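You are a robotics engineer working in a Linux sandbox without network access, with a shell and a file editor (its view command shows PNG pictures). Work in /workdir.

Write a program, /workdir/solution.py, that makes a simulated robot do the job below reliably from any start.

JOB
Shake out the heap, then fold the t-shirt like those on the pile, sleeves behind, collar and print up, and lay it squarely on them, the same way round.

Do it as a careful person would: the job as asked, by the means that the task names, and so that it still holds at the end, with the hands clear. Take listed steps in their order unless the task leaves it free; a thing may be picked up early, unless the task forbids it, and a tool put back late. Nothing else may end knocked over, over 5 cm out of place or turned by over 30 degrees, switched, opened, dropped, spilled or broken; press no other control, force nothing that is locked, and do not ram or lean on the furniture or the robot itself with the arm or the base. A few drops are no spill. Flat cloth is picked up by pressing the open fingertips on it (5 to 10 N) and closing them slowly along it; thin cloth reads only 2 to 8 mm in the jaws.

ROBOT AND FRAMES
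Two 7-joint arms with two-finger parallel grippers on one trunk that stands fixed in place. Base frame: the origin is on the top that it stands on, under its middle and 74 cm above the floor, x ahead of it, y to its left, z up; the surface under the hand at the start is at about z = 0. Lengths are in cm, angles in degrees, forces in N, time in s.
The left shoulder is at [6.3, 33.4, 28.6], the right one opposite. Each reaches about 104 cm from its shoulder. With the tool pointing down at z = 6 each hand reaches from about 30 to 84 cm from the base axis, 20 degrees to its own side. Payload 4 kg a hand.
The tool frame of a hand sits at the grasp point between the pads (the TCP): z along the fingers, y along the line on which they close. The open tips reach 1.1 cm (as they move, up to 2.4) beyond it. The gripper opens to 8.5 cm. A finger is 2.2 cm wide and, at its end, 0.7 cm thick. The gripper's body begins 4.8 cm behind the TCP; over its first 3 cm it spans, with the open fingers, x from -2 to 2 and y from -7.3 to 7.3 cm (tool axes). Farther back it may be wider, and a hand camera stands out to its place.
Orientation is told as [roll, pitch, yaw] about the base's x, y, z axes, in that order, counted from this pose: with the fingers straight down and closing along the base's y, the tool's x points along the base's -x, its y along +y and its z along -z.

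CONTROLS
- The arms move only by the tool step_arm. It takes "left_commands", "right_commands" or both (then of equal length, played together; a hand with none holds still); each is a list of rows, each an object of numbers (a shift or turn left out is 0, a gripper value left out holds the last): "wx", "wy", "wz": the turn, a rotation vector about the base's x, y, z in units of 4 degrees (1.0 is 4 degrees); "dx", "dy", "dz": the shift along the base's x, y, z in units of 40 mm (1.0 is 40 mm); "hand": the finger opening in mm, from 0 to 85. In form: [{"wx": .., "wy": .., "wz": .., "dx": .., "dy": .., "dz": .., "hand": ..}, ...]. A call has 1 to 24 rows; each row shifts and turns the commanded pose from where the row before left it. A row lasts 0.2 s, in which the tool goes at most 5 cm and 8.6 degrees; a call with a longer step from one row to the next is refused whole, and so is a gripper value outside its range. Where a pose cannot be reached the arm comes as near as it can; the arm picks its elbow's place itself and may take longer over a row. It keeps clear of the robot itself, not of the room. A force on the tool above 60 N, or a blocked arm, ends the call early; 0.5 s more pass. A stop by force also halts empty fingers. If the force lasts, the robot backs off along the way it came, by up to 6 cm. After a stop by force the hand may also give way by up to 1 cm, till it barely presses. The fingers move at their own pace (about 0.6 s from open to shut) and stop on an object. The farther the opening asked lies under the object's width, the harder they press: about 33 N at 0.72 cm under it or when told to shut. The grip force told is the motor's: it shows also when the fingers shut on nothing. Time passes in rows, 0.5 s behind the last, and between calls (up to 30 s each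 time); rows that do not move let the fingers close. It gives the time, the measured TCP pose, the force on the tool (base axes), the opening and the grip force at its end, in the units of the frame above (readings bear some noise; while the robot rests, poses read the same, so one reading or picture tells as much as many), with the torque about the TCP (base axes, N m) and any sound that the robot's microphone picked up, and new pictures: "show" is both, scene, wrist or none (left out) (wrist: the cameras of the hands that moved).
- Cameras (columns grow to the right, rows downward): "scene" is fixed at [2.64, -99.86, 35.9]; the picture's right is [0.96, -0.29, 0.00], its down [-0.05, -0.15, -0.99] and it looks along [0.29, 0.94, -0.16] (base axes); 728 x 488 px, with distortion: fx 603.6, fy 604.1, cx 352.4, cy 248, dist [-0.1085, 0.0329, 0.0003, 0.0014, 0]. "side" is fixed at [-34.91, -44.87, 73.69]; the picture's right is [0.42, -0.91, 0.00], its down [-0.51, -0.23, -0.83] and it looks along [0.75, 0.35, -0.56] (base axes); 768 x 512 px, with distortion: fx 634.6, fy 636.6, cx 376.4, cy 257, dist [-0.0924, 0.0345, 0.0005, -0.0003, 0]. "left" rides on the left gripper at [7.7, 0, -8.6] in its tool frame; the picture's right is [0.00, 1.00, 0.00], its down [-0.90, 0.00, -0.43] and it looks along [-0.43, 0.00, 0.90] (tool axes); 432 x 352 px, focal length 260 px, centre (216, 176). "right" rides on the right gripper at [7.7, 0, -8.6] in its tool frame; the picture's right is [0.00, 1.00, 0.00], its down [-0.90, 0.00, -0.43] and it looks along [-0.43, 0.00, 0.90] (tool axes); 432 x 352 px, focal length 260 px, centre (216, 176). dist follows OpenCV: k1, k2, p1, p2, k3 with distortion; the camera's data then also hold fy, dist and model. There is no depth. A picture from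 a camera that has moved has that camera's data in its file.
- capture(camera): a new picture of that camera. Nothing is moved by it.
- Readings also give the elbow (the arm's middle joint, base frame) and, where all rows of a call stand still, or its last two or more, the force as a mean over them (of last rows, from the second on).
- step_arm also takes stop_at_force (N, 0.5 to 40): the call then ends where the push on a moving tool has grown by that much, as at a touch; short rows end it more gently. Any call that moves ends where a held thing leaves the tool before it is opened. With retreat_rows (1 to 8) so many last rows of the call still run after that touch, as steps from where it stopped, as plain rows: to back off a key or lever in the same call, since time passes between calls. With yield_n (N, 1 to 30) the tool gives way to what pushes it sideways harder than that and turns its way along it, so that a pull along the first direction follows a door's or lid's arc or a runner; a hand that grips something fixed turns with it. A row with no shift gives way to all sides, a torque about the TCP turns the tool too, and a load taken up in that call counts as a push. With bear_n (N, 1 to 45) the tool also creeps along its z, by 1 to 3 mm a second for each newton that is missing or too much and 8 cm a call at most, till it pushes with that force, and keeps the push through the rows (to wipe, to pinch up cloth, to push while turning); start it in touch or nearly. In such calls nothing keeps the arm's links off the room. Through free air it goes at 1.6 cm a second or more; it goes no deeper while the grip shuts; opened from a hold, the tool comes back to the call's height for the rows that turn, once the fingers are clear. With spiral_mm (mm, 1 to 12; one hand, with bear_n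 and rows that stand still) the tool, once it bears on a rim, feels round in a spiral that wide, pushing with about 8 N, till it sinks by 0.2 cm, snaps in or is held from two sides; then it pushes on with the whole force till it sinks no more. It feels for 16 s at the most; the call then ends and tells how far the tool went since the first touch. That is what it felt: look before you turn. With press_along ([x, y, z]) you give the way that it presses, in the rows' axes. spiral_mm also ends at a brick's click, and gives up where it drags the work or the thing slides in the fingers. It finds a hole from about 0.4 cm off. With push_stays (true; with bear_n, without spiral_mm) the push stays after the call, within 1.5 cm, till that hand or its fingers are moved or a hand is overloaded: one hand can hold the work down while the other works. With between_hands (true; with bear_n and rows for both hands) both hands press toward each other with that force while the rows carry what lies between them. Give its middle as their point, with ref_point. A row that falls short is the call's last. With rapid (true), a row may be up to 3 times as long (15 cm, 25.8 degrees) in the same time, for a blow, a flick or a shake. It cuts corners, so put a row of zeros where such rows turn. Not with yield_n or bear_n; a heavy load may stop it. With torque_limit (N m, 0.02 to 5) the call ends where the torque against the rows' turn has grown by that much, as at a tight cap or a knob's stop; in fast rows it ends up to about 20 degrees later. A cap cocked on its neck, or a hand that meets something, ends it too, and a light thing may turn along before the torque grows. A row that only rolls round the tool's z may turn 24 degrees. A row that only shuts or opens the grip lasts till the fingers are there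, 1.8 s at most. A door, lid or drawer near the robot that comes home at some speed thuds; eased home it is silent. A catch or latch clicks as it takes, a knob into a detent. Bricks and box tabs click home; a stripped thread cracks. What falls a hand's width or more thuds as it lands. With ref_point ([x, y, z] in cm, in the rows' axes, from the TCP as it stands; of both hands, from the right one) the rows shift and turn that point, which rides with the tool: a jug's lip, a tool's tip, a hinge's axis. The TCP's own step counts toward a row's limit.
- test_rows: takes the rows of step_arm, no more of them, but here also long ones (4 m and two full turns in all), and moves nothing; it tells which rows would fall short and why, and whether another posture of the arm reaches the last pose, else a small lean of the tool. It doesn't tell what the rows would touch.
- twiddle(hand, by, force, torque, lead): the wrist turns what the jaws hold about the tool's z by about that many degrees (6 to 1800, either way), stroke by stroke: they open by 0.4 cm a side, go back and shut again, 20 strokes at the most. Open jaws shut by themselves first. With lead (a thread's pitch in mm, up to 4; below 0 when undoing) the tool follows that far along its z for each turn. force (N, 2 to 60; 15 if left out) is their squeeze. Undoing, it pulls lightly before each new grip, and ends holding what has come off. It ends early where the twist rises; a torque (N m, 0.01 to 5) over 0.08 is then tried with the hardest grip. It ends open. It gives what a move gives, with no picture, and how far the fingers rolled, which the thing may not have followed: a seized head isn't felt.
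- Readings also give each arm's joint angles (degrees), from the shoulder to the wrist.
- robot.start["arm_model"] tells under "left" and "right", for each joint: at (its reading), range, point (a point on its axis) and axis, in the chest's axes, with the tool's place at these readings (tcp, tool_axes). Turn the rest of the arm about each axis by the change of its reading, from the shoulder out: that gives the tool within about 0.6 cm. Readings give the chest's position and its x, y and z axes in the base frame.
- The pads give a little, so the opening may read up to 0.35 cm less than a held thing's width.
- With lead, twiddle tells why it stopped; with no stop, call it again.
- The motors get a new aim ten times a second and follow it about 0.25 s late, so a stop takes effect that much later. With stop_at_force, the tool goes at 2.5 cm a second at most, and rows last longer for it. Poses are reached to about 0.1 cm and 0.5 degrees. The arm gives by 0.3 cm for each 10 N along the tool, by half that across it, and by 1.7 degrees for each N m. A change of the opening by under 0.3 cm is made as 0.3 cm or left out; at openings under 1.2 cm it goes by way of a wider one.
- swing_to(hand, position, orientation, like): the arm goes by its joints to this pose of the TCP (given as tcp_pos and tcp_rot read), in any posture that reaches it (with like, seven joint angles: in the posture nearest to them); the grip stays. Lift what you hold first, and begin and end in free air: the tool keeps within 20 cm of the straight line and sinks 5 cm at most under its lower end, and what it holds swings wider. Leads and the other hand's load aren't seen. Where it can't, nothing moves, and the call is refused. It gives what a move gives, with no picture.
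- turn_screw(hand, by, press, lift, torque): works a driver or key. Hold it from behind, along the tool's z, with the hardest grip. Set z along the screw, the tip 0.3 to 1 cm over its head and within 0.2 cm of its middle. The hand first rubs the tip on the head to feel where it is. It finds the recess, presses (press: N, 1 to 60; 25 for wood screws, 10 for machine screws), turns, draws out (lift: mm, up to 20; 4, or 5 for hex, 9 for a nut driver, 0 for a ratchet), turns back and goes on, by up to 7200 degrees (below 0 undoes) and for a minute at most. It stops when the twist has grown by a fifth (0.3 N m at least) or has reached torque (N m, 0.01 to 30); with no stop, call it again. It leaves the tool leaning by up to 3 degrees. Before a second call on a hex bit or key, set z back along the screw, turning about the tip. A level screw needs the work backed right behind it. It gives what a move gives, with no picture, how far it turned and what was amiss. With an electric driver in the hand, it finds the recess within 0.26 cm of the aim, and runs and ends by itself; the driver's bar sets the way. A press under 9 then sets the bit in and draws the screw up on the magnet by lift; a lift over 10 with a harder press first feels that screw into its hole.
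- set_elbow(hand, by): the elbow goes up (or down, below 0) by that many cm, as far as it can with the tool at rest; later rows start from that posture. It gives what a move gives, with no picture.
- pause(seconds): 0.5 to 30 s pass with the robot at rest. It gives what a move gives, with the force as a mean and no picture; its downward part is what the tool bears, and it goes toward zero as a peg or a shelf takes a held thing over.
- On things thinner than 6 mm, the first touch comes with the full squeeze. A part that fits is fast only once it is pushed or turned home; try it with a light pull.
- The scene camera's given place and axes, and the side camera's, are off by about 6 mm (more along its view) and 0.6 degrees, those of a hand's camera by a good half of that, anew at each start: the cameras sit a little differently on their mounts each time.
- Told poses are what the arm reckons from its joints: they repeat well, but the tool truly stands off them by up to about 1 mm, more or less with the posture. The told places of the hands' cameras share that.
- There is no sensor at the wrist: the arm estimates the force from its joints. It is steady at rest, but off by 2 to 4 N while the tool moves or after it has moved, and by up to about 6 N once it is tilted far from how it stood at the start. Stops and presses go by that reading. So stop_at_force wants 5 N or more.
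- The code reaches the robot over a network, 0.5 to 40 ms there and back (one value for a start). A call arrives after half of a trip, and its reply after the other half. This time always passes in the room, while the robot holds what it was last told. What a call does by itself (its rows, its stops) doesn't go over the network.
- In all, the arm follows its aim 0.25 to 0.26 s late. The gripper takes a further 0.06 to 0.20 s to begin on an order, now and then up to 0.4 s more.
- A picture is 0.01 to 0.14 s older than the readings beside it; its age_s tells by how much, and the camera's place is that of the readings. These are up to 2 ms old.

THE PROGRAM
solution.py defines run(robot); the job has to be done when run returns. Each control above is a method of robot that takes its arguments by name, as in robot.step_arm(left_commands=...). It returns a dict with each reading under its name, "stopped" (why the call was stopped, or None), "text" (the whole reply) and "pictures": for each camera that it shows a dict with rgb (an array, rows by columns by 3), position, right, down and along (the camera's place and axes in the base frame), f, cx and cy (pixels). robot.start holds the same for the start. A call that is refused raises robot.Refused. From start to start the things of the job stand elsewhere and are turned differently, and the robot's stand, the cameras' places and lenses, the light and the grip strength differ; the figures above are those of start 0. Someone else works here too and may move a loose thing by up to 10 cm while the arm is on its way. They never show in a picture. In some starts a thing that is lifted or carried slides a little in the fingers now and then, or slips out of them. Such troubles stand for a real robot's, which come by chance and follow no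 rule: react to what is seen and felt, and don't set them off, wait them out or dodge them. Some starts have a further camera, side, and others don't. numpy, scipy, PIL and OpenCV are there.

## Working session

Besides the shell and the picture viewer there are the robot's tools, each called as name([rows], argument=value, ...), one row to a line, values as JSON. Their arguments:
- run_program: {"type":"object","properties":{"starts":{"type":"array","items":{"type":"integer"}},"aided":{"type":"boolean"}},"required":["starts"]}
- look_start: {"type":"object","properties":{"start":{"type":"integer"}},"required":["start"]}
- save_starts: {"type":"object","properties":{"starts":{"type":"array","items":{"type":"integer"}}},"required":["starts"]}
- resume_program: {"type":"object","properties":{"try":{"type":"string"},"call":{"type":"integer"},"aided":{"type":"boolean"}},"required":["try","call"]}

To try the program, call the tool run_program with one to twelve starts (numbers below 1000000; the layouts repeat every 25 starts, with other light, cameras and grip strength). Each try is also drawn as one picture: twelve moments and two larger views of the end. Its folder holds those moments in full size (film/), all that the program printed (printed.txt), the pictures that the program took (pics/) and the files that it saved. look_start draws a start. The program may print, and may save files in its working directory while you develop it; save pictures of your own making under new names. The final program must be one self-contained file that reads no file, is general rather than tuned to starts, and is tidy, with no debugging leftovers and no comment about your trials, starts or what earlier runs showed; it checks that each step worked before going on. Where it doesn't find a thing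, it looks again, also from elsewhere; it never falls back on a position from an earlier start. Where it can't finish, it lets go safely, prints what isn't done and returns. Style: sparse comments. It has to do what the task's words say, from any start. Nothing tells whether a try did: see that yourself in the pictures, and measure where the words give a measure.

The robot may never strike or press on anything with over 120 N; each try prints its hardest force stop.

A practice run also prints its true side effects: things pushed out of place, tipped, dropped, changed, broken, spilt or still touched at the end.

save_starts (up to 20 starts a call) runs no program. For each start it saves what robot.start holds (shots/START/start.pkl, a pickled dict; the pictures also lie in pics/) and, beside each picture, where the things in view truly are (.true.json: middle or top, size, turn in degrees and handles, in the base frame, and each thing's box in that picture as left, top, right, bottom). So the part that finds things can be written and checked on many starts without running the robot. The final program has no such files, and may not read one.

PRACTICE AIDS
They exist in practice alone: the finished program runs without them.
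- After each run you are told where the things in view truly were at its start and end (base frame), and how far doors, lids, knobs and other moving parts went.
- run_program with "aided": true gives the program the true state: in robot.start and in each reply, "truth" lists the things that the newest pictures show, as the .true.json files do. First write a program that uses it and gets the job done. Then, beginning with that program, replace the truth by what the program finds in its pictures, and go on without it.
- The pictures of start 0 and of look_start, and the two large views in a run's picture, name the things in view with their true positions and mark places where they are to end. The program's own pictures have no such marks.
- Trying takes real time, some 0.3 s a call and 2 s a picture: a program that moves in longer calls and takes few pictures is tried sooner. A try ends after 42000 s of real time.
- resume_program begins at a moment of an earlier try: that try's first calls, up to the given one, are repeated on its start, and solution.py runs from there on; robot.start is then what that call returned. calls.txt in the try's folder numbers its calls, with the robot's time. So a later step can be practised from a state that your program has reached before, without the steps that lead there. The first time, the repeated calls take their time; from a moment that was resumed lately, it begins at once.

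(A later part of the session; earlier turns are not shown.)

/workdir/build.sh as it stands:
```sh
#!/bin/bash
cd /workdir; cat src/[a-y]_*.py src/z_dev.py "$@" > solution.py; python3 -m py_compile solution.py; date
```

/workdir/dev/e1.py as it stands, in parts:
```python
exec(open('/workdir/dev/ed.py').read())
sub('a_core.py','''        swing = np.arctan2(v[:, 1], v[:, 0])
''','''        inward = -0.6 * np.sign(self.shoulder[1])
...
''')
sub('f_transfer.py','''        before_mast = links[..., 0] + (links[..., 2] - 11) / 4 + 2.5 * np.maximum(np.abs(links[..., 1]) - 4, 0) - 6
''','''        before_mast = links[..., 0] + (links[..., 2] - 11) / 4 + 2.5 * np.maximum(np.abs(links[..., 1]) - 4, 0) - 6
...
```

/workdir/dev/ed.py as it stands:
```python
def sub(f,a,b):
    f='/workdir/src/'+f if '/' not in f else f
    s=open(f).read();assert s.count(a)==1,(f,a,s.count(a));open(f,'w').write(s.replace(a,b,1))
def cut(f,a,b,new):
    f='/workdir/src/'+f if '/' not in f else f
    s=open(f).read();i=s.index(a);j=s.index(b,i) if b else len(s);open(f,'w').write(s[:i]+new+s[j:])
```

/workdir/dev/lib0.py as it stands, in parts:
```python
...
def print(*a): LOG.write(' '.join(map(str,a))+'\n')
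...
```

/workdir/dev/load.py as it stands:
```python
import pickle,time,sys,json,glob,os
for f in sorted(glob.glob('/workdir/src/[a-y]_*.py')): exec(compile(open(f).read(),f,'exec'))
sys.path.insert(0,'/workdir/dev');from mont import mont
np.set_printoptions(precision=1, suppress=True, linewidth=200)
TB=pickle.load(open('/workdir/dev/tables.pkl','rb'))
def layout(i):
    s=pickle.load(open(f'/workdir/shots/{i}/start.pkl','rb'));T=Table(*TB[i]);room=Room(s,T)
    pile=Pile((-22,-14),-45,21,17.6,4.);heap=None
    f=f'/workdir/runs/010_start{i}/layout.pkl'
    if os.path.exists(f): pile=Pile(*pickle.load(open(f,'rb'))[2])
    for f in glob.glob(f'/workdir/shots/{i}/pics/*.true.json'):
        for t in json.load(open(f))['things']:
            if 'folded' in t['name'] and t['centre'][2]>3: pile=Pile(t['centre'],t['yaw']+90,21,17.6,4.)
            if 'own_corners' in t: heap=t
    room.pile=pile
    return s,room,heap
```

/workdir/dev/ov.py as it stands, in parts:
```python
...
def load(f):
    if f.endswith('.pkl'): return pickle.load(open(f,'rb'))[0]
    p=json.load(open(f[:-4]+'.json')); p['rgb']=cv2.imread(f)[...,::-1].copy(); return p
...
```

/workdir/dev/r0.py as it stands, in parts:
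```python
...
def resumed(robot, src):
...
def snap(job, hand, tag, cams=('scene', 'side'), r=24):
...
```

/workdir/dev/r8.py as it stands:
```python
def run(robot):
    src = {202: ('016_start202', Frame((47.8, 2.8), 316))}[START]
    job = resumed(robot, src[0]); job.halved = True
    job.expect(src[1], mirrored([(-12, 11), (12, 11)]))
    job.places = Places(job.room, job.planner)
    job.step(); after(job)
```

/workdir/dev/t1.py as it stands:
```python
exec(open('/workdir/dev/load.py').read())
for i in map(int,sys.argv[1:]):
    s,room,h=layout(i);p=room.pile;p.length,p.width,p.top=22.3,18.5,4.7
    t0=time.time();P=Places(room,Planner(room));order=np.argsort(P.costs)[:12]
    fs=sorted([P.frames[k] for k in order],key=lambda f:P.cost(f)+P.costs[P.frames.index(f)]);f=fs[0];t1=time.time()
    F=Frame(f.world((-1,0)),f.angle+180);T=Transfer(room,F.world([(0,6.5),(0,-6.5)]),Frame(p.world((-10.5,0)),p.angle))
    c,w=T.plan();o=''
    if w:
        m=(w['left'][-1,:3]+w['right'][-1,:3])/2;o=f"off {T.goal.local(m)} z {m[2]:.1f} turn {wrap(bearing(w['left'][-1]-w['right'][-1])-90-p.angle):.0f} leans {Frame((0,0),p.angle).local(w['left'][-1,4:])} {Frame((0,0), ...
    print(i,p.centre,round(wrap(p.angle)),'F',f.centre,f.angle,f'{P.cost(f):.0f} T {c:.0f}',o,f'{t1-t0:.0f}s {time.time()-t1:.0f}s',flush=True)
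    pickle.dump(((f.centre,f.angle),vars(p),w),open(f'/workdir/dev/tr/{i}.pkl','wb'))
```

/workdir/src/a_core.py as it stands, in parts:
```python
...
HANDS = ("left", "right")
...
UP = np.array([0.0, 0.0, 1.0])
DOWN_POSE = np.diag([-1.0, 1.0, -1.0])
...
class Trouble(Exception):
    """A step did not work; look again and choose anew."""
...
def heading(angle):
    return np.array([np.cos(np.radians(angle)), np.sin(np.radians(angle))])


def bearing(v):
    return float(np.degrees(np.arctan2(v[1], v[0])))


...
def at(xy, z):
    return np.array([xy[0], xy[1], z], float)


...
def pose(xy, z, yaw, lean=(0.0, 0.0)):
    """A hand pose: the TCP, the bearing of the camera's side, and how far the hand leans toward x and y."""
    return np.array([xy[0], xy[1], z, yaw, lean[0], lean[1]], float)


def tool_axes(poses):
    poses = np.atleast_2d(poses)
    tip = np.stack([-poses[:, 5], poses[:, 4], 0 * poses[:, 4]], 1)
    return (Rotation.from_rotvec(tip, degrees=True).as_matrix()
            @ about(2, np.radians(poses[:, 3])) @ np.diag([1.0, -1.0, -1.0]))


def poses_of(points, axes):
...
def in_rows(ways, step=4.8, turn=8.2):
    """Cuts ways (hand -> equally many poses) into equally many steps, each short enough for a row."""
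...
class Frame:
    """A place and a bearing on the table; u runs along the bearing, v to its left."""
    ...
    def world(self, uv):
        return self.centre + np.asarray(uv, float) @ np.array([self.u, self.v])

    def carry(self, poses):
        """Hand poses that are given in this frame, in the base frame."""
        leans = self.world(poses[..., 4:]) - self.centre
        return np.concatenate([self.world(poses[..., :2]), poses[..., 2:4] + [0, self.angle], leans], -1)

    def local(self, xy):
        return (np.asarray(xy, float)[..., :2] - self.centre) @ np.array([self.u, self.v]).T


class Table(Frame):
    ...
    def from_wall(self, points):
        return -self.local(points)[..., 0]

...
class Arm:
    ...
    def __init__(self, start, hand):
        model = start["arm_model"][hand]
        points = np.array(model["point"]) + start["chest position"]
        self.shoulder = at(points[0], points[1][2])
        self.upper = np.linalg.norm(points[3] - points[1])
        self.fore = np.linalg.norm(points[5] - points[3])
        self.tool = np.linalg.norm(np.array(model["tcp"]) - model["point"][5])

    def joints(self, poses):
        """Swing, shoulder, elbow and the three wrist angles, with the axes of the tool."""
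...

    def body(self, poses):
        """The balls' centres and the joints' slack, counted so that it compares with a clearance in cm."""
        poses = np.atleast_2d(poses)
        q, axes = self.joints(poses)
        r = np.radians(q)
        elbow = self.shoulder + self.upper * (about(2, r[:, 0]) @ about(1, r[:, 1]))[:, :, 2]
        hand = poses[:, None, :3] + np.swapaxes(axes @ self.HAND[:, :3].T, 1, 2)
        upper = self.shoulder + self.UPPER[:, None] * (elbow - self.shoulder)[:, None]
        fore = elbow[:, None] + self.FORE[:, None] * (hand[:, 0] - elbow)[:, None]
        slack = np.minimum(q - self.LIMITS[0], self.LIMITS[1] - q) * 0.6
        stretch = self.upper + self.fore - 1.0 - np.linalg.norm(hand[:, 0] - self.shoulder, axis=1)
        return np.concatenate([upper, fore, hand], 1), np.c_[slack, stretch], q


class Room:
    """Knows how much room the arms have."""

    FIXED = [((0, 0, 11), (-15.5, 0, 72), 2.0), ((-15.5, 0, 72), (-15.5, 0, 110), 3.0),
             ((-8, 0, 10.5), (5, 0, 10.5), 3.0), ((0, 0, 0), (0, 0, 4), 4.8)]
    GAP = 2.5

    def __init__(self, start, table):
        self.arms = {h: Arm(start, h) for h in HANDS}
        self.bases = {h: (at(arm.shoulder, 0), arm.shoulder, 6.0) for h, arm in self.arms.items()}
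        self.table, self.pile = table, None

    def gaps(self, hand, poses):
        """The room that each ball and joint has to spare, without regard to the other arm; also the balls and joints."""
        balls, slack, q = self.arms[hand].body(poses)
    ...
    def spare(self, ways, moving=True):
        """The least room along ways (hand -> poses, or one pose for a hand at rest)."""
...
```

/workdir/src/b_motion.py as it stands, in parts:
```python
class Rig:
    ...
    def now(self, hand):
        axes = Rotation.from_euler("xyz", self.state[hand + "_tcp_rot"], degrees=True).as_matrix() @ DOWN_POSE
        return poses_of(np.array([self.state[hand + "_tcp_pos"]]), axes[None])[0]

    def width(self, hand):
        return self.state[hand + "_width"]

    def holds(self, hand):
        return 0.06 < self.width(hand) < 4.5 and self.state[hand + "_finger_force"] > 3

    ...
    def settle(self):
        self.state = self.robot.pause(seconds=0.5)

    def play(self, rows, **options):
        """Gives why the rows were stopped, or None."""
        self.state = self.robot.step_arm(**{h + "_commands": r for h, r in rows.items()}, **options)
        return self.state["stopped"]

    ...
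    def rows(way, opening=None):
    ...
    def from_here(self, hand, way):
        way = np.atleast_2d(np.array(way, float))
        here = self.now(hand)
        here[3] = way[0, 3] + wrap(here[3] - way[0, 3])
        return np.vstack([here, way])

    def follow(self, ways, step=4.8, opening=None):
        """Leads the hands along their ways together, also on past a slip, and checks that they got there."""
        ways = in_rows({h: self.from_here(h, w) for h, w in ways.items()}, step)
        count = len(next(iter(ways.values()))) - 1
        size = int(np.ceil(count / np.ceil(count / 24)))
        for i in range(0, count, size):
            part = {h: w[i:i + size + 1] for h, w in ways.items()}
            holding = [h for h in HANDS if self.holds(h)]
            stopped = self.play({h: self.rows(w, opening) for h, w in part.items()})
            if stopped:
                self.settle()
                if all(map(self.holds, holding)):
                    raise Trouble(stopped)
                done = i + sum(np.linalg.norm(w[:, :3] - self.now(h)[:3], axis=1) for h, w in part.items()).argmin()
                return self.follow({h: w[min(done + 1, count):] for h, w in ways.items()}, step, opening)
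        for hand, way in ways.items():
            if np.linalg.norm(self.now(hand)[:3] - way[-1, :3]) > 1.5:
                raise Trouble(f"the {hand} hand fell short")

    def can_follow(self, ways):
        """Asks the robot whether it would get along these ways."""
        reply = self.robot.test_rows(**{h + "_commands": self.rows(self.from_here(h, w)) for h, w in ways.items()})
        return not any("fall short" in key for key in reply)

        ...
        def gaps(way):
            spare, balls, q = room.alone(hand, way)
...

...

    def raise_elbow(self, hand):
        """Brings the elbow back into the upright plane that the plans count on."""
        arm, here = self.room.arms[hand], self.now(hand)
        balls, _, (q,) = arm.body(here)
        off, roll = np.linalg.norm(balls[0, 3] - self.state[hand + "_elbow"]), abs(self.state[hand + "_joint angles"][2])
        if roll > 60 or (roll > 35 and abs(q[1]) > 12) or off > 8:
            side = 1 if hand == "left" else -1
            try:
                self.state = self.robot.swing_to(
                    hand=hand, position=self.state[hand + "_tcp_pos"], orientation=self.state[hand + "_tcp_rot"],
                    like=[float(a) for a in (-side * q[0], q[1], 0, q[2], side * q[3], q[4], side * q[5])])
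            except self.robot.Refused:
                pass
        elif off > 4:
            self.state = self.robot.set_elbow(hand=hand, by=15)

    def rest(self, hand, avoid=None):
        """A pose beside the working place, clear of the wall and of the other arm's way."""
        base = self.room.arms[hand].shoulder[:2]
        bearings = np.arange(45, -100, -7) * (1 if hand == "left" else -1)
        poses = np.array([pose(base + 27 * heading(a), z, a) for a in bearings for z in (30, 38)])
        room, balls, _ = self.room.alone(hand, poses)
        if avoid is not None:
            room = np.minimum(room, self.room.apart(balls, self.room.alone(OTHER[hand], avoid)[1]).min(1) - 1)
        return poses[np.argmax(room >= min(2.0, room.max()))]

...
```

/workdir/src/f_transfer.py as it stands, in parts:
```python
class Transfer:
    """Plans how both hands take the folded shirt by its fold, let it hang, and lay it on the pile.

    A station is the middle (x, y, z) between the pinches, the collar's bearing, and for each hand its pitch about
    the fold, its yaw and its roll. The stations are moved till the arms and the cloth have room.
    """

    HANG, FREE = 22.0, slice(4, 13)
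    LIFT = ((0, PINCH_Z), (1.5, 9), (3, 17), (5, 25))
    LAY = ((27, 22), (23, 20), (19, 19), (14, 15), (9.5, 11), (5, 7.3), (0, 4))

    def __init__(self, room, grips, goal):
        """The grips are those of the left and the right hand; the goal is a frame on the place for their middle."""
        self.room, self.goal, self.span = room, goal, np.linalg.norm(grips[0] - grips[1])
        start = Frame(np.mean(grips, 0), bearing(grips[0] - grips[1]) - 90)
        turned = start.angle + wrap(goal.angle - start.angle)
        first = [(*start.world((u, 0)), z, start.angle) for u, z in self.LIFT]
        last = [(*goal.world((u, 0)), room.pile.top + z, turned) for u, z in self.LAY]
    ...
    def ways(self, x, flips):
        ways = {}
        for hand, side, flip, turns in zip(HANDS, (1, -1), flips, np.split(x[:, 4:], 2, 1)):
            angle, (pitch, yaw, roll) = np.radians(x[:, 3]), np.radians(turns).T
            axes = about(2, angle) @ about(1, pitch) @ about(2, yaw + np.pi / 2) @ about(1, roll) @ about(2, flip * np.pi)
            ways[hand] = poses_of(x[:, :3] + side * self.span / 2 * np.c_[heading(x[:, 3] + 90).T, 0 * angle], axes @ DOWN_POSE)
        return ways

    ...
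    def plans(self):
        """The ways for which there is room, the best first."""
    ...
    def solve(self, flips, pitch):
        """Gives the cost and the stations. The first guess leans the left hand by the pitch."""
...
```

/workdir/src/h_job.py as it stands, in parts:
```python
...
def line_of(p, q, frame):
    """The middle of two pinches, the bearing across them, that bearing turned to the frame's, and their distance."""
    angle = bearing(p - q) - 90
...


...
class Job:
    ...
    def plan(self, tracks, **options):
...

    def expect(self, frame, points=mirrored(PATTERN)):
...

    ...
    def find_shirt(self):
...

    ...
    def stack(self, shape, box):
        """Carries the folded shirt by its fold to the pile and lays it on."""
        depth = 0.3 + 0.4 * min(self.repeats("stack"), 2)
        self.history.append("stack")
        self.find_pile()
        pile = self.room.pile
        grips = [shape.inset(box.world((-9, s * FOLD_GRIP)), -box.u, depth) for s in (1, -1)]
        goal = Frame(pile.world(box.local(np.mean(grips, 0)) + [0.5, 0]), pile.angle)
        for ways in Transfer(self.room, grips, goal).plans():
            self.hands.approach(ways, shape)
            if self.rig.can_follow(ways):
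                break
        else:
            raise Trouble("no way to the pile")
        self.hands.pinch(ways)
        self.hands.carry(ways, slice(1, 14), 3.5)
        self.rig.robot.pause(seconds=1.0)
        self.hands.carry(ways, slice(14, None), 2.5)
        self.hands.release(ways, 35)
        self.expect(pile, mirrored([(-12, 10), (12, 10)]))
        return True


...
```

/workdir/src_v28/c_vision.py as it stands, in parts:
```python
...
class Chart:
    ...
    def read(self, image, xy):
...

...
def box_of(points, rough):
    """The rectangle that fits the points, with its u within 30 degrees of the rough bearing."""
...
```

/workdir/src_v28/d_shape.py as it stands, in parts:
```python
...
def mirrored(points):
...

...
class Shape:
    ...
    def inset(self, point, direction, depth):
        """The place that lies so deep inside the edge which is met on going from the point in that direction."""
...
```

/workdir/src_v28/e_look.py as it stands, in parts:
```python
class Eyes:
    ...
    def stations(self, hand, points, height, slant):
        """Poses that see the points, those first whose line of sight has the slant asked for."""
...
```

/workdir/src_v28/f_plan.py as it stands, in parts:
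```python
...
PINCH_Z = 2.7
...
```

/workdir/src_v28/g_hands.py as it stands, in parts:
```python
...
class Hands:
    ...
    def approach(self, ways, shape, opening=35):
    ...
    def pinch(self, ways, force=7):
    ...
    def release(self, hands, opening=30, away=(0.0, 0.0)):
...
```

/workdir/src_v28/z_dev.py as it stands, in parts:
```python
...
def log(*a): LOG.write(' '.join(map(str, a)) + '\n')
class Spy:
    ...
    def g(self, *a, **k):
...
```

```bash
cd /workdir && python3 - <<'EOF'
exec(open('/workdir/dev/load.py').read())
s,room,h=layout(2)
m=s['arm_model']['right']
for k,v in m.items(): print(k,v)
print(s['chest position'])
def fk(hand,q):
    m=s['arm_model'][hand];P=np.array(m['point'],float);A=np.array(m['axis'],float);tcp=np.array(m['tcp'],float);R=np.eye(3);t=np.zeros(3);out=[]
    for p,a,d in zip(P,A,np.array(q)-m['at']):
        p2=R@p+t;a2=R@a;out.append(p2);r=Rotation.from_rotvec(a2*d,degrees=True).as_matrix();R=r@R;t=r@(t-p2)+p2
    return np.array(out+[R@tcp+t])+s['chest position'],R@np.array(m['tool_axes']).T
for q in ([130,-18,11,109,-4,78,32],[127,-23,23,118,15,64,52]):
    P,R=fk('right',q);print(P[[1,3,5,7]],room.table.from_wall(P[[1,3,5]]))
    p=poses_of(P[-1][None],R[None]);g,b,qq=room.gaps('right',p);print(p,qq,b[0,3],g[0,:4])
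for i in range(25):
    s,room,h=layout(i);print(i,round(room.table.angle),room.table.from_wall(np.array([a.shoulder for a in room.arms.values()])),end=' | ')
EOF
```

```text
at [50.74, 25.77, 0.21, 72.61, -0.04, 81.59, 129.62]
range [[-175.0, 175.0], [-126.0, 126.0], [-175.0, 175.0], [2.0, 145.0], [-175.0, 175.0], [-117.0, 117.0], [-175.0, 175.0]]
point [[6.0, -33.0, -12.83], [6.42, -33.34, 0.0], [12.7, -26.66, 18.95], [17.99, -19.17, 37.89], [30.61, -2.85, 34.85], [37.25, 5.25, 33.31], [37.26, 5.26, 16.56]]
axis [[0.0, 0.0, 1.0], [-0.7743, 0.6328, 0.0], [-0.2752, -0.3367, -0.9005], [-0.7722, 0.6354, -0.0016], [-0.6288, -0.7638, 0.1459], [-0.7721, 0.6355, -0.0008], [-0.0009, 0.0002, 1.0]]
slides [False, False, False, False, False, False, False]
tcp [37.27, 5.26, 2.36]
tool_axes [[-1.0, -0.0028, -0.0009], [-0.0028, 1.0, -0.0002], [0.0009, -0.0002, -1.0]]
[0.0, -0.01, 28.57]
[[  6.4 -32.7  28.6]
 [ 14.7 -42.5  68.6]
 [ -1.4 -15.5  67.9]
 [ -7.6 -12.5  37.8]] [21.8  8.9 39.4]
[[ -7.6 -12.5  37.8 150.7  11.6  -5.7]] [[113.  -17.2 108.7   8.6  78.8 -38.7]] [ 10.9 -44.5  68.8] [10.4  7.5  4.1  1.3]
[[  6.4 -32.7  28.6]
 [ 16.2 -45.6  67.4]
 [  6.6 -15.9  63.9]
 [  6.5  -5.1  34.9]] [21.7  5.7 33.5]
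[[  6.5  -5.1  34.9 160.4   0.2 -20.3]] [[ 87.9 -19.4 117.4   1.   61.8 -72.8]] [  5.5 -47.   68.3] [11.   8.6  5.7  3.3]
0 0 [68.9 68.3] | 1 44 [23.2 69. ] | 2 -45 [68.5 21.8] | 3 -46 [75.  27.5] | 4 45 [26.8 73.5] | 5 0 [68. 68.] | 6 0 [69.1 68.5] | 7 45 [26.8 73.5] | 8 -45 [72.9 26.2] | 9 -46 [73.6 26.1] | 10 45 [22.4 69.1] | 11 0 [68.7 68.1] | 12 -46 [73.7 26.7] | 13 45 [27.  73.7] | 14 0 [68.6 68.6] | 15 45 [21.8 68.5] | 16 44 [27.6 73.9] | 17 44 [23.2 69.5] | 18 -46 [74.3 27.2] | 19 -45 [72.9 26.2] | 20 -45 [74.3 27.6] | 21 -45 [74.1 27.4] | 22 -44 [73.2 27. ] | 23 0 [69.1 68.5] | 24 -46 [75.1 28.1] | 
```

```bash
cd /workdir && cat > dev/k1.py <<'EOF'
exec(open('/workdir/dev/load.py').read())
import re
def chain(s,hand,q):
    m=s['arm_model'][hand];P=np.array(m['point'],float);A=np.array(m['axis'],float);tcp=np.array(m['tcp'],float);R=np.eye(3);t=np.zeros(3);out=[];ax=[]
    for p,a,d in zip(P,A,np.array(q)-m['at']):
        p2=R@p+t;a2=R@a;out.append(p2);ax.append(a2);r=Rotation.from_rotvec(a2*d,degrees=True).as_matrix();R=r@R;t=r@(t-p2)+p2
    c=np.array(s['chest position']);return np.array(out)+c,np.array(ax),R@tcp+t+c,R@np.array(m['tool_axes']).T
def sim(s,hand,q,way,W=np.ones(7)):
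    q=np.array(q,float)
    for p,Rg in zip(way[1:],tool_axes(way[1:])):
        for _ in range(3):
            P,A,t,R=chain(s,hand,q);J=np.vstack([np.cross(A,t-P).T/100,A.T])*W
            e=np.r_[(p[:3]-t)/100,Rotation.from_matrix(Rg@R.T).as_rotvec()]
            q+=W*np.degrees(J.T@np.linalg.solve(J@J.T+1e-4*np.eye(6),e))
    return q
if __name__=='__main__':
  for n in (0,1,2,3,11,18,23):
    s,room,_=layout(n);ways=pickle.load(open(f'dev/tr/{n}.pkl','rb'))[2]
    L=[(int(l.split()[1]),[json.loads(x) for x in re.findall(r'q (\[[^]]*\])',l)]) for l in open(f'runs/033_start{n}/log.txt') if l.startswith('AT')]
    for k,h in enumerate(HANDS):
        o=[]
        for (i,a),(j,b) in zip(L,L[1:]):
            q=sim(s,h,a[k],in_rows({h:ways[h][i:j+1]},2,4)[h]);e=chain(s,h,q)[0][3]-chain(s,h,b[k])[0][3]
            o.append(f'{a[k][2]:4d}>{b[k][2]:4d} pred {q[2]:4.0f} ({np.linalg.norm(e):.1f})')
        print(n,h[0],' | '.join(o))
EOF
python3 dev/k1.py
```

```text
0 l    1>  -6 pred   -8 (0.4) |   -6>  -6 pred   -5 (0.2) |   -6>  -7 pred   -6 (0.3) |   -7> -13 pred  -13 (0.6) |  -13> -24 pred  -24 (0.3)
0 r   -8>   2 pred    3 (0.1) |    2>  15 pred   15 (0.0) |   15>  20 pred   22 (0.2) |   20>  24 pred   24 (0.2) |   24>  25 pred   25 (0.1)
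1 l   24>  28 pred   29 (0.1) |   28>  32 pred   33 (0.3) |   32>  31 pred   32 (0.5) |   31>  25 pred   24 (0.3) |   25>  12 pred   12 (0.3)
1 r   -4>  20 pred   20 (0.1) |   20>  29 pred   25 (0.6) |   29>  26 pred   27 (0.1) |   26>  30 pred   30 (0.2) |   30>   0 pred   33 (9.7)
2 l   -3>  -8 pred   -8 (0.4) |   -8> -12 pred  -11 (0.2) |  -12> -12 pred  -13 (0.4) |  -12> -17 pred  -17 (0.2) |  -17> -37 pred  -37 (0.4)
2 r   41>   7 pred    8 (0.2) |    7> -10 pred   -7 (0.4) |  -10> -13 pred  -11 (0.0) |  -13> -14 pred  -12 (0.5) |  -14>  -9 pred  -10 (0.5)
3 l    0> -11 pred  -10 (0.4) |  -11> -15 pred  -15 (0.4) |  -15> -15 pred  -15 (0.2) |  -15> -17 pred  -17 (0.0) |  -17> -31 pred  -31 (0.3)
3 r   -1> -28 pred  -29 (0.3) |  -28> -69 pred  -69 (0.0) |  -69> -98 pred  -97 (0.2) |  -98>-107 pred -107 (0.4) | -107>-110 pred -111 (0.4)
11 l   11>   8 pred    6 (0.4) |    8>   4 pred    2 (0.4) |    4>  -9 pred   -8 (0.5) |   -9> -20 pred  -20 (0.2) |  -20> -19 pred  -19 (0.2)
11 r   -8>   0 pred   -1 (0.3) |    0>   8 pred    8 (0.1) |    8>  15 pred   15 (0.3) |   15>  21 pred   20 (0.4) |   21>  23 pred   23 (0.4)
18 l   -3> -16 pred  -14 (0.7) |  -16> -19 pred  -21 (0.3) |  -19> -19 pred  -18 (0.2) |  -19> -22 pred  -23 (0.2) |  -22> -33 pred  -33 (0.2)
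18 r   -5> -27 pred  -28 (0.7) |  -27> -50 pred  -49 (0.3) |  -50> -58 pred  -59 (0.5) |  -58>-101 pred -102 (0.5) | -101>-120 pred -120 (0.3)
23 l    0>   0 pred    0 (0.3) |    0>   5 pred    5 (0.1) |    5>  11 pred   12 (0.2) |   11>   7 pred    7 (0.4) |    7> -10 pred  -10 (0.3)
23 r   -1>  17 pred   18 (0.4) |   17>  38 pred   39 (0.2) |   38>  42 pred   42 (0.2) |   42>  42 pred   44 (0.6) |   42>  12 pred   41 (8.2)
```

```bash
cd /workdir && python3 - <<'EOF'
exec(open('dev/ed.py').read())
sub('a_core.py','''        self.shoulder = at(points[0], points[1][2])
''','''        self.model, self.points = model, np.vstack([points, np.add(model["tcp"], start["chest position"])])
        self.shoulder = at(points[0], points[1][2])
''')
sub('a_core.py','''    def body(self, poses):''','''    def chain(self, readings):
        """The places of the seven joints and the TCP, the joints' axes and the tool's axes at these readings."""
        axes = np.array(self.model["axis"])
        turns = Rotation.from_rotvec(axes * np.subtract(readings, self.model["at"])[:, None], degrees=True).as_matrix()
        turns = np.array(list(itertools.accumulate(turns, np.matmul)))
        links = np.einsum("nij,nj->ni", turns, np.diff(self.points, axis=0))
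        return (np.cumsum(np.vstack([self.points[0], links]), 0), np.einsum("nij,nj->ni", turns, axes),
                turns[-1] @ np.transpose(self.model["tool_axes"]))

    def elbows(self, readings, way):
        """Where the elbow will really be along a way: the arm follows it with the least turning of its joints."""
        q, elbows = np.array(readings, float), []
        for target, target_axes in zip(way[:, :3], tool_axes(way)):
            for _ in range(3):
                points, axes, tool = self.chain(q)
                rates = np.c_[np.cross(axes, points[-1] - points[:-1]) / 100, axes]
                error = np.r_[(target - points[-1]) / 100, Rotation.from_matrix(target_axes @ tool.T).as_rotvec()]
                q += np.degrees(rates @ np.linalg.solve(rates.T @ rates + 1e-4 * np.eye(6), error))
            elbows.append(points[3])
        return np.array(elbows)

    def body(self, poses):''')
cut('b_motion.py','    def follow(self','    def can_follow','''    def safe_rows(self, hand, way):
        """For how many rows of a way the elbow keeps off the wall."""
        gaps = self.room.table.from_wall(self.room.arms[hand].elbows(self.state[hand + "_joint angles"], way))
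        return np.argmax(np.r_[(gaps[1:] < Room.ELBOW_GAP) & (np.diff(gaps) < -0.1), True])

    def follow(self, ways, step=4.8, opening=None):
        """Leads the hands along their ways together, also on past a slip, and checks that they got there."""
        ways = in_rows({h: self.from_here(h, w) for h, w in ways.items()}, step)
        done, count = 0, len(next(iter(ways.values()))) - 1
        while done < count:
            size = int(np.ceil((count - done) / np.ceil((count - done) / 24)))
            for hand, way in ways.items():
                if not self.safe_rows(hand, way[done:done + 2]):
                    self.state = self.robot.set_elbow(hand=hand, by=20)
                size = max(self.safe_rows(hand, way[done:done + size + 1]), 1)
            part = {h: w[done:done + size + 1] for h, w in ways.items()}
            holding = [h for h in HANDS if self.holds(h)]
            stopped = self.play({h: self.rows(w, opening) for h, w in part.items()})
            if stopped:
                self.settle()
                if all(map(self.holds, holding)):
                    raise Trouble(stopped)
                done += sum(np.linalg.norm(w[:, :3] - self.now(h)[:3], axis=1) for h, w in part.items()).argmin()
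                return self.follow({h: w[min(done + 1, count):] for h, w in ways.items()}, step, opening)
            done += size
        for hand, way in ways.items():
            if np.linalg.norm(self.now(hand)[:3] - way[-1, :3]) > 1.5:
                raise Trouble(f"the {hand} hand fell short")

''')
sub('a_core.py','    GAP = 2.5\n','    GAP, ELBOW_GAP = 2.5, 8.5\n')
cut('b_motion.py','    def raise_elbow','    def rest(','''    def raise_elbow(self, hand):
        """Brings the elbow back into the upright plane that the plans count on."""
        arm, readings = self.room.arms[hand], self.state[hand + "_joint angles"]
        balls, _, (q,) = arm.body(self.now(hand))
        off, roll = np.linalg.norm(balls[0, 3] - self.state[hand + "_elbow"]), abs(readings[2])
        side = 1 if hand == "left" else -1
        like = [float(a) for a in (-side * q[0], q[1], 0, q[2], side * q[3], q[4], side * q[5])]
        gap = self.room.table.from_wall([arm.chain(r)[0][3] for r in np.linspace(readings, like, 8)[1:-1]]).min()
        if gap > Room.ELBOW_GAP - 1 and (roll > 60 or (roll > 35 and abs(q[1]) > 12) or off > 8):
            try:
                self.state = self.robot.swing_to(
                    hand=hand, position=self.state[hand + "_tcp_pos"], orientation=self.state[hand + "_tcp_rot"], like=like)
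            except self.robot.Refused:
                pass
        elif off > 4:
            self.state = self.robot.set_elbow(hand=hand, by=15)

''')
EOF
python3 - <<'EOF'
exec(open('/workdir/dev/load.py').read())
s,room,h=layout(18);ways=pickle.load(open('/workdir/dev/tr/18.pkl','rb'))[2]
a=room.arms['right'];w=in_rows({'r':ways['right'][3:]},3.5)['r'];t=time.time()
e=a.elbows([56,16,-5,104,20,43,137],w);print(time.time()-t,len(w),room.table.from_wall(e),e[-1]-a.body(w[-1])[0][0,3])
print(a.chain([127,-23,23,118,15,64,52])[0][[3,7]])
EOF
./build.sh dev/r0.py dev/v2.py dev/r8.py
```

```text
0.011883974075317383 26 [29.  28.6 28.  27.3 26.4 25.4 24.3 22.9 21.5 20.  18.4 17.1 16.1 15.4 14.8 14.9 16.3 18.1 20.9 24.2 27.1 29.3 31.5 33.8 36.  38.1] [ -5.9 -17.8  -6.7]
[[ 16.2 -45.6  67.4]
 [  6.5  -5.2  34.9]]
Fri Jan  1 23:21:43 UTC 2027
```

resume_program(try="016_start202", call=153, aided=true)

```text
start 202: the program ran to its end; ended at 359 s after 59 calls; force stops 0; side effects: none; picture: runs/036_start202/film.png
truly, at the start (base frame, cm): rumpled teal t-shirt middle [13.8, 12.1, 3.2], its own corners (two of the hem, then the upper outer ends) [[9.0, 18.5, 0.1], [13.7, 12.9, 0.1], [8.3, 2.6, 0.1], [17.2, 21.0, 0.1]], the middle of its top edge [16.6, 3.9, 0.5], 21% lying open
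truly, at the end (base frame, cm): rumpled teal t-shirt middle [-23.8, -8.8, 5.6], its own corners (two of the hem, then the upper outer ends) [[-14.0, -4.0, 3.6], [-15.2, -14.9, 5.6], [-18.9, -15.9, 5.6], [-20.1, -1.5, 2.0]], the middle of its top edge [-13.3, -10.8, 4.8], 28% lying open; folded teal t-shirt middle [-23.2, -12.2, 3.6], turned -111.0 degrees; folded teal t-shirt middle [-23.4, -11.9, 1.5], turned -113.0 degrees; shirt board middle [-23.4, -11.8, 0.3], turned -112.0 degrees
```

```bash
cd /workdir && grep -c set_elbow runs/036*/log.txt; grep WHERE runs/036*/log.txt | cut -c7-250 | sed 's/  */ /g'; W=240 python3 dev/snaps.py 6 36
```

```text
0
2 hands [53.1 42.5] 8.7 -23 w 0.36 0.53 rel [15.3 2.7 0.9] [15.6 -2. 1. ] [12.5 -4. 0.9] [7.2 8.2 1.9] [17.3 -0.4 0.2] [7.4 0.3 2.3]
4 hands [54.8 39.9] 24.4 -23 w 0.36 0.53 rel [-0.2 3.8 2. ] [-0.3 -1.8 3. ] [ 0.7 -3.4 6.7] [0.9 9. 9.1] [3.6 0. 2.8] [ 1. 0.6 12.6]
8 hands [33. 16.9] 28.0 -17 w 0.36 0.53 rel [-1.5 3.6 5.6] [-1.1 -2.8 6.3] [-0.2 -4.4 10.1] [ 0.1 8.7 12.5] [ 2.4 -0.5 6.2] [ 0.5 0.2 16.1]
11 hands [22.7 4.6] 28.6 -10 w 0.36 0.53 rel [-2.2 4.3 6.3] [-1.4 -2.6 6.9] [-0.4 -4.2 10.7] [-0.7 9.2 13. ] [ 2.2 -0.3 6.8] [ 0.2 0.5 16.7]
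14 hands [16.7 0.2] 27.1 -1 w 0.36 0.53 rel [-3.3 5.4 5. ] [-1.3 -3.4 5.3] [-0.3 -5. 9.1] [-2.3 9.9 11.7] [ 1.9 -0.1 5.5] [-0.3 0.6 15.3]
15 hands [13.2 -0.2] 25.2 -1 w 0.36 0.53 rel [-0.9 7. 3.5] [ 0.5 -3. 3.6] [ 0.4 -4.8 7.1] [-1.6 10.6 10. ] [1.8 0.6 3.7] [-0. 1. 13.6]
16 hands [ 9.1 -0.6] 24.2 -1 w 0.36 0.53 rel [2.9 8.2 3.7] [ 4.4 -2.5 3.6] [ 2.3 -4.5 6.3] [ 0.2 11.2 9.5] [3.8 1.4 3.1] [ 1.2 1.5 12.8]
17 hands [ 3.8 -0.1] 20.2 0 w 0.36 0.53 rel [8.7 7.9 3.3] [ 9.8 -3. 4. ] [ 6.8 -4.8 5.8] [ 3.3 10.8 6.4] [9.8 1. 2.2] [ 3.1 1.4 10. ]
18 hands [-0.6 -0. ] 16.2 0 w 0.36 0.53 rel [12.3 8.8 4.1] [13.5 -2.3 5. ] [10.1 -4.2 5.6] [ 6.1 11.3 5.2] [13.9 1.9 3.5] [4.9 1.8 8.1]
19 hands [-5. -0.] 12.5 0 w 0.32 0.53 rel [12.8 10.6 4. ] [15.6 -0.1 5.5] [12.5 -2.4 5.6] [ 6.2 11.5 2.8] [16.1 4.4 4.8] [5.7 2.6 6.6]
20 hands [-7.5 -0.1] 10.0 -3 w 0.36 0.53 rel [13.2 11.5 3.8] [16.6 1.1 5.6] [13.6 -1.4 5.6] [ 6.5 11.4 2.2] [16.6 5.5 4.8] [6.3 2.9 5.9]
released hands [-7.6 -0.1] 20.0 -1 w 3.52 3.52 rel [13.6 11.1 3.6] [16.6 0.6 5.6] [13.6 -1.8 5.6] [ 7. 11.1 2. ] [16.8 5.1 4.8] [6.4 3. 5.6]
```

View /workdir/dev/a.png

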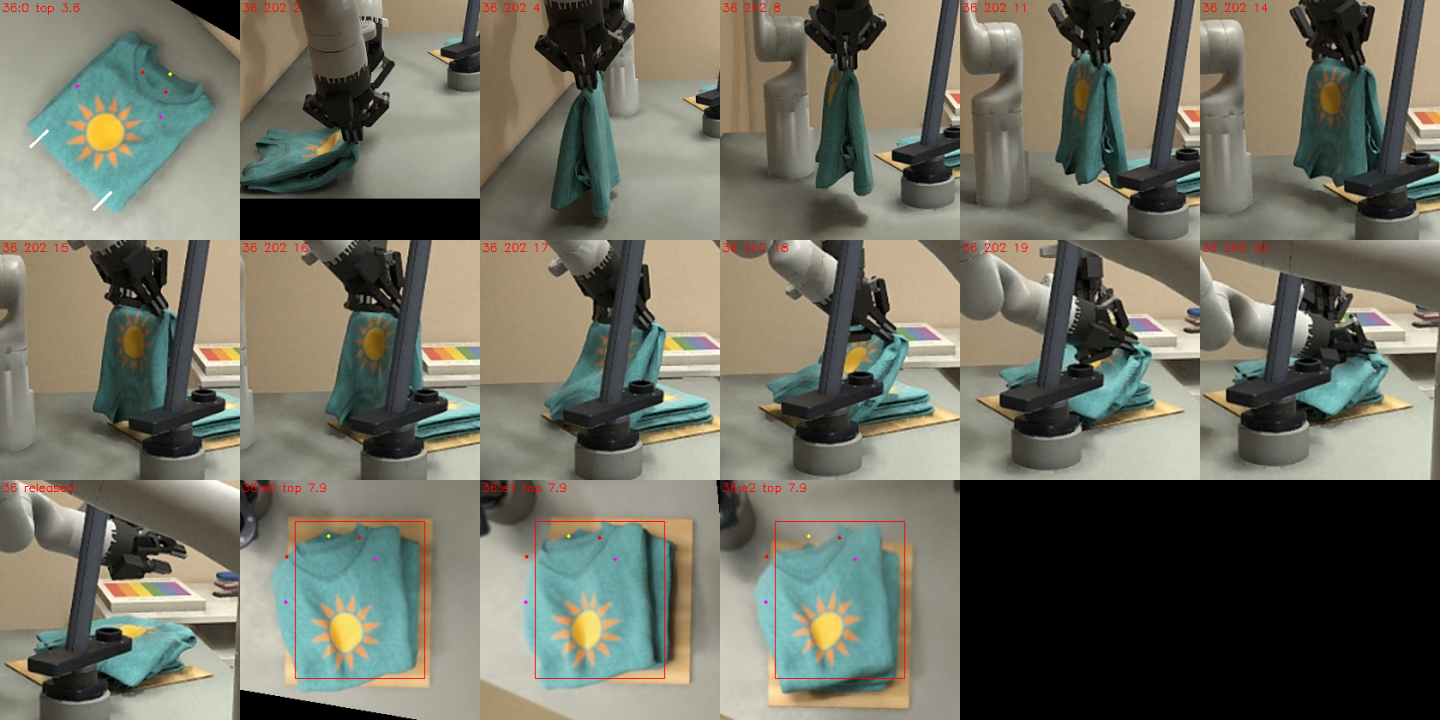

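```bash
cd /workdir && sed -n '150,175p' runs/032*/calls.txt | tr '\n' ';'; grep '^#' runs/032*/log.txt | sed -n '9,18p' | cut -c1-80
cat > dev/r9.py <<'EOF'
def where(job, tag):
    l, r = (job.rig.now(h) for h in HANDS); m = (l[:3] + r[:3]) / 2; F = Frame(m, bearing(l - r) - 90); t = job.rig.robot.truth
    if t: log('WHERE', tag, 'z', round(m[2], 1), 'w', job.rig.width('left'), job.rig.width('right'), 'rel', *[np.r_[F.local(p), p[2]] for p in t['own_corners'] + [t['neck'], t['centre']]])
def sides(job, ang, u, depth, stations, tag, cuts):
    shape = job.find_shirt()
    box, size = box_of(shape.chart.xy[shape.mask], ang); log('BOX', box.centre, box.angle, size)
    grips = [shape.inset(box.world((u, s * 8)), s * box.v, depth) for s in (1, -1)]
    mid, a, _, span = line_of(*grips, box); ways = {}
    for h, s in zip(HANDS, (1, -1)):
        ways[h] = np.array([pose(Frame(mid, a).world((du, 0)) + s * (span - less) / 2 * heading(a + turn + 90), z, a + turn, s * roll * heading(a + turn + 90) + pitch * heading(a + turn))
                            for du, z, less, roll, pitch, turn in [(0, PINCH_Z, 0, 0, stations[0][4], 0)] + stations])
    best = max(itertools.product((0, 180), repeat=2), key=lambda f: job.room.spare(in_rows({h: ways[h] + [0, 0, 0, k, 0, 0] for h, k in zip(HANDS, f)})) + .001 * (f[0] == f[1]))
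    ways = {h: ways[h] + [0, 0, 0, k, 0, 0] for h, k in zip(HANDS, best)}; log('SPARE', best, job.room.spare(in_rows(ways)))
    job.history.append(tag)
    job.hands.approach(ways, shape); job.hands.pinch(ways); snap(job, 'right', tag + ' pinch', ('scene',), 20); where(job, 'pinch')
    for i, j in zip((1,) + cuts, cuts):
        job.hands.carry(ways, slice(i, j), 2.5); snap(job, 'right', f'{tag} {j}', ('scene',), 20); where(job, j)
    job.hands.release(ways, 35); du, turn = stations[-1][0], stations[-1][5]
    G = Frame(Frame(Frame(mid, a).world((du, 0)), a + turn).world(-box.local(mid)), box.angle + turn)
    job.expect(G, mirrored([(-12, 11), (12, 11)])); shape = job.find_shirt()
    box, size = box_of(shape.chart.xy[shape.mask], G.angle); log('BOX', G.local(box.centre), box.angle - G.angle, size, shape.area)
def run(robot):
    job = resumed(robot, '016_start202'); job.halved = True
    job.expect(Frame((36.3, 15.2), 322), mirrored([(-12, 11), (12, 11)]))
    exec(open('/workdir/dev/case.py').read())
EOF
cat > dev/case.py <<'EOF'
sides(job, 322, 0, 0.8, [(0, 6, 1, 5, 0, 0), (0, 11, 6, 15, 0, 0), (0, 20, 6, 15, 0, 0), (3, 20, 6, 15, 0, 15), (3, 11, 6, 15, 0, 15), (3, 6.5, 1.5, 5, 0, 15), (3, 3.3, -1, 0, 0, 15)], 'mid', (3, 5, 6, 8))
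EOF
./build.sh dev/r0.py dev/r9.py
```

```text
150 256.4 s step_arm;151 258.3 s step_arm;152 259.3 s pause;153 259.3 s capture;154 260.4 s pause;155 261.2 s step_arm;156 262.2 s pause;157 262.2 s capture;158 265.2 s step_arm;159 268.3 s step_arm;160 272.1 s step_arm;161 274.7 s swing_to;162 275.8 s step_arm;163 277.3 s step_arm;164 279.4 s step_arm;165 281.5 s step_arm;166 283.4 s step_arm;167 286.4 s step_arm;168 290.7 s step_arm;169 294.8 s step_arm;170 295.6 s set_elbow;171 296.6 s pause;172 296.6 s capture;173 300.7 s step_arm;174 303.0 s step_arm;175 304.2 s set_elbow;#9 [24s t=275.8] step_arm/3 run>pull>pinch  l [44.9, 14.7, 3.0] F[-1.0, 0.5, 7.1
#10 [66s t=277.3] step_arm/3 run>pull>pinch  l [45.0, 14.6, 3.2] F[0.6, 0.1, 7.2
#11 [127s t=279.4] step_arm/8 run>pull>carry  l [33.1, 26.0, 3.3] F[0.1, -2.4, 4
#12 [185s t=281.5] step_arm/1 run>pull>release  l [33.0, 26.1, 3.6] F[-2.0, 1.4,
#13 [205s t=283.4] step_arm/3 run>pull>release  l [33.0, 26.0, 13.1] F[-1.4, -0.
#14 [208s t=286.4] step_arm/12 look_at>bring>travel  l [31.0, 16.3, 38.4] F[-1.0
#15 [211s t=290.7] step_arm/15 look_at>bring>travel  r [17.2, -8.4, 17.5] F[0.5,
#16 [215s t=294.8] step_arm/14 look_at>bring>travel  r [30.4, -21.5, 30.1] F[0.9
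#17 [216s t=295.6] set_elbow/0 bring>travel>raise_elbow  r [30.4, -21.5, 30.1] F
#18 [217s t=296.6] pause/0 shirt_at>look_at>settle  
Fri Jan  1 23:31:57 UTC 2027
```

resume_program(try="032_start202", call=172, aided=true)

```text
start 202: the program ran to its end; ended at 326 s after 24 calls; force stops 0; side effects: none; picture: runs/037_start202/film.png
truly, at the start (base frame, cm): rumpled teal t-shirt middle [13.8, 12.1, 3.2], its own corners (two of the hem, then the upper outer ends) [[9.0, 18.5, 0.1], [13.7, 12.9, 0.1], [8.3, 2.6, 0.1], [17.2, 21.0, 0.1]], the middle of its top edge [16.6, 3.9, 0.5], 21% lying open
truly, at the end (base frame, cm): rumpled teal t-shirt middle [37.4, 14.1, 1.8], its own corners (two of the hem, then the upper outer ends) [[43.9, 12.2, 0.9], [41.2, 8.9, 0.9], [40.5, 7.7, 0.8], [39.4, 18.9, 1.2]], the middle of its top edge [45.1, 8.2, 0.6], 23% lying open
```

```bash
cd /workdir && grep 'WHERE\|BOX\|SPARE' runs/037*/log.txt | cut -c1-250 | sed 's/  */ /g'; W=240 python3 dev/snaps.py 4 37
```

```text
BOX [36.3 15.2] 322.0 [21.4 18. ]
SPARE (0, 0) -2.50349594734078
WHERE pinch z 3.2 w 0.2 0.36 rel [7.2 2.5 1. ] [ 7.6 -2.4 1.1] [ 4.6 -4.5 0.8] [-0.8 8.3 0.5] [ 9.1 -0.4 0.4] [-0.7 0.1 1. ]
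WHERE 3 z 10.7 w 0.2 0.32 rel [7.3 2.6 1.2] [ 7.6 -2.3 1.3] [ 4.7 -4.2 0.9] [-1. 8.4 1.7] [ 8.4 -1.4 1.1] [-0.7 0.2 2.7]
WHERE 5 z 20.0 w 0.2 0.32 rel [4.9 1.1 1.2] [ 3.9 -3.5 1.3] [ 2.8 -5.3 4.4] [-1.3 5.6 3.5] [ 5.6 -3.2 8.3] [-1.1 -0.1 8.4]
WHERE 6 z 11.0 w 0.2 0.32 rel [4.9 1.4 1.2] [ 3.9 -3.4 0.8] [ 3.8 -4.9 1. ] [-1.5 6.1 1.5] [ 6.3 -2.6 0.2] [-1.6 0.3 2.9]
WHERE 8 z 3.5 w 0.2 0.32 rel [4.9 1.6 1.1] [ 3.9 -3.4 0.7] [ 3.8 -4.9 0.7] [-1.4 6.5 0.5] [ 7. -2.1 0.2] [-1.4 0.3 1.4]
BOX [-0.6 0.1] 1.5 [19.3 19.4] 337.875
```

View /workdir/dev/a.png

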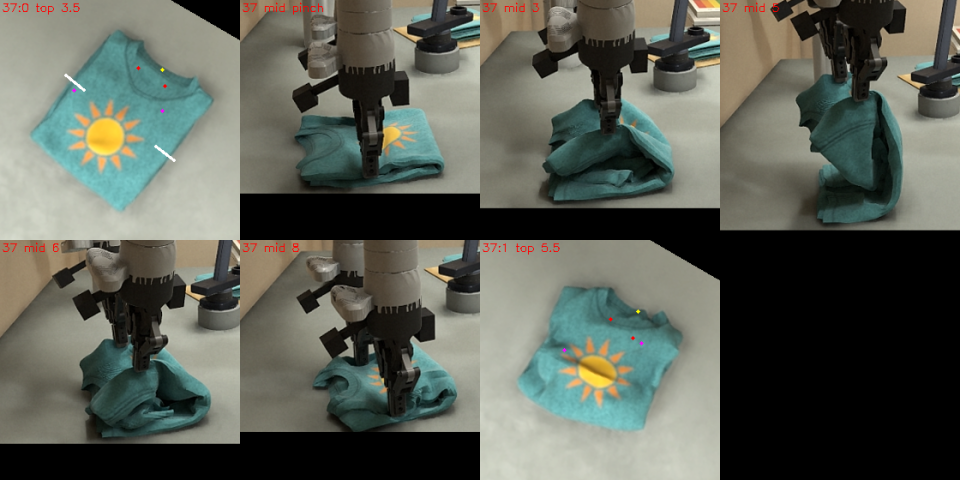

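```bash
cd /workdir && python3 - <<'EOF'
exec(open('dev/ed.py').read())
sub('f_transfer.py','''            ways[hand] = poses_of(x[:, :3] + side * self.span / 2 * np.c_[heading(x[:, 3] + 90).T, 0 * angle], axes @ DOWN_POSE)
''','''            held = x[:, :3] + side * self.span / 2 * np.c_[heading(x[:, 3] + 90).T, 0 * angle]
            ways[hand] = poses_of(held + self.BEYOND * (axes[:, :, 2] - UP), axes @ DOWN_POSE)
''')
sub('f_transfer.py','    HANG, FREE = 22.0, slice(4, 13)\n','    HANG, FREE = 22.0, slice(4, 13)\n    BEYOND = 3.0  # the cloth leaves the fingers this far beyond the TCP\n')
sub('h_job.py','+ [0.5, 0]), pile.angle)','+ [1.5, 0]), pile.angle)')
EOF
sed -i 's/p.world((-10.5,0))/p.world((-9,0))/' dev/t1.py; export OPENBLAS_NUM_THREADS=1
python3 - <<'EOF'
s=open('/workdir/dev/t1.py').read().replace("c,w=T.plan();o=''","W=T.plans();c=len(W);w=W and W[0];o=''")
open('/workdir/dev/t1.py','w').write(s)
EOF
(python3 dev/t1.py 2 9 12 0 > /tmp/a.txt & python3 dev/t1.py 22 18 3 11 > /tmp/b.txt; wait); sort -n /tmp/a.txt /tmp/b.txt
sed -i 's/^CUTS = .*/CUTS = (11, 14, 16, 18)/' dev/v2.py; ./build.sh dev/r0.py dev/v2.py dev/r8.py
```

```text
0 [ 15.7 -56.9] 11 F [34.  6.] 195.0 918 T 3 off [ 1.2 -0.3] z 8.1 turn -8 leans [44.5 24. ] [  0.1 -14.2] spare 0.6 6s 7s
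2 [-23.7 -11.9] -20 F [34. 12.] 105.0 198 T 4 off [ 2.6 -0.2] z 8.5 turn -12 leans [62.7  2.1] [  0.1 -11.3] spare -0.9 6s 8s
3 [-22.2 -16.2] -69 F [34.  9.] 120.0 128 T 7 off [1.3 0.2] z 8.3 turn -5 leans [35.8 23.5] [ 10.8 -10.3] spare 0.6 10s 8s
9 [-19.8 -10.6] -46 F [40. 15.] 120.0 121 T 8 off [ 2.  -1.9] z 8.5 turn -9 leans [52.9  3.8] [  5.5 -15. ] spare 0.1 9s 8s
11 [ 14.3 -54.8] 17 F [ 37. -12.] 225.0 128 T 2 off [ 1.  -0.9] z 8.2 turn -8 leans [45.2 17. ] [  0.3 -13.5] spare -0.5 7s 7s
12 [-17.6 -13.9] -58 F [40. 15.] 120.0 121 T 7 off [ 1.9 -0.7] z 8.2 turn -5 leans [42.7  7.6] [ 17.5 -18.9] spare 0.4 10s 8s
18 [-18.2 -14.6] -21 F [40. 15.] 120.0 122 T 8 off [ 1.  -0.4] z 8.2 turn -11 leans [47.9  0.1] [ -7.1 -12.8] spare 0.4 6s 8s
22 [-22.1 -15.2] -13 F [34.  9.] 120.0 132 T 8 off [ 2.1 -0.2] z 8.5 turn -12 leans [59.6 -2.7] [-3.6 -7.3] spare -0.0 8s 8s
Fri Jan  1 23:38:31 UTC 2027
```

resume_program(try="016_start202", call=153, aided=true)

```text
start 202: the program ran to its end; ended at 361 s after 58 calls; force stops 0; side effects: none; picture: runs/038_start202/film.png
truly, at the start (base frame, cm): rumpled teal t-shirt middle [13.8, 12.1, 3.2], its own corners (two of the hem, then the upper outer ends) [[9.0, 18.5, 0.1], [13.7, 12.9, 0.1], [8.3, 2.6, 0.1], [17.2, 21.0, 0.1]], the middle of its top edge [16.6, 3.9, 0.5], 21% lying open
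truly, at the end (base frame, cm): rumpled teal t-shirt middle [-22.6, -10.4, 5.8], its own corners (two of the hem, then the upper outer ends) [[-12.2, -7.0, 5.4], [-14.8, -16.2, 5.8], [-18.5, -17.1, 5.5], [-16.9, -2.9, 4.8]], the middle of its top edge [-12.8, -14.2, 4.9], 28% lying open; folded teal t-shirt middle [-23.3, -12.1, 3.6], turned -111.0 degrees; folded teal t-shirt middle [-23.4, -11.8, 1.5], turned -113.0 degrees; shirt board middle [-23.4, -11.7, 0.3], turned -112.0 degrees
```

```bash
cd /workdir && grep 'WHERE\|TROUB' runs/038*/log.txt | cut -c7-250 | sed 's/  */ /g'; W=240 python3 dev/snaps.py 5 38
```

```text
11 hands [22.9 5.5] 28.2 -12 w 0.48 0.48 rel [-1.4 3.6 6.3] [-0.6 -2.5 6.5] [-0.1 -4.4 10.2] [ 0.3 7.7 13.6] [ 2.8 -0.7 6.4] [ 0.5 0.1 16.5]
14 hands [18.2 0.1] 26.9 -6 w 0.43 0.43 rel [-3. 4.3 4.9] [-1.8 -3. 5.2] [-0.8 -4.7 8.9] [-1.4 8. 12.1] [ 2. -0.9 5. ] [-0.4 -0. 15.1]
16 hands [11.2 -0.5] 23.7 -8 w 0.43 0.43 rel [1.3 6.4 2.7] [ 2.9 -2. 3.1] [ 1.3 -4.1 5.9] [-0.8 9. 9.1] [ 3.6 -0.2 2.2] [ 0.3 0.7 12.2]
18 hands [ 1.4 -0.6] 15.7 -9 w 0.43 0.43 rel [11.3 7.8 2.5] [12.9 -0.3 3.1] [10.7 -2.6 5.5] [ 6.7 10.7 5.8] [13.3 1.6 1.4] [5.3 1.6 7.6]
20 hands [-6.4 -0.1] 8.9 -11 w 0.4 0.43 rel [13.4 11.3 5.4] [15.9 2.3 6. ] [13.5 -0.4 5.6] [ 7.1 12.4 5.1] [16.6 4.7 4.9] [6.5 2.9 5.9]
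released hands [-6.5 -0.1] 18.9 -11 w 3.52 3.55 rel [13.5 11.5 5.4] [16.2 2.3 5.8] [13.5 -0.4 5.5] [ 7.3 12.4 4.8] [16.8 5. 4.9] [6.5 3. 5.8]
```

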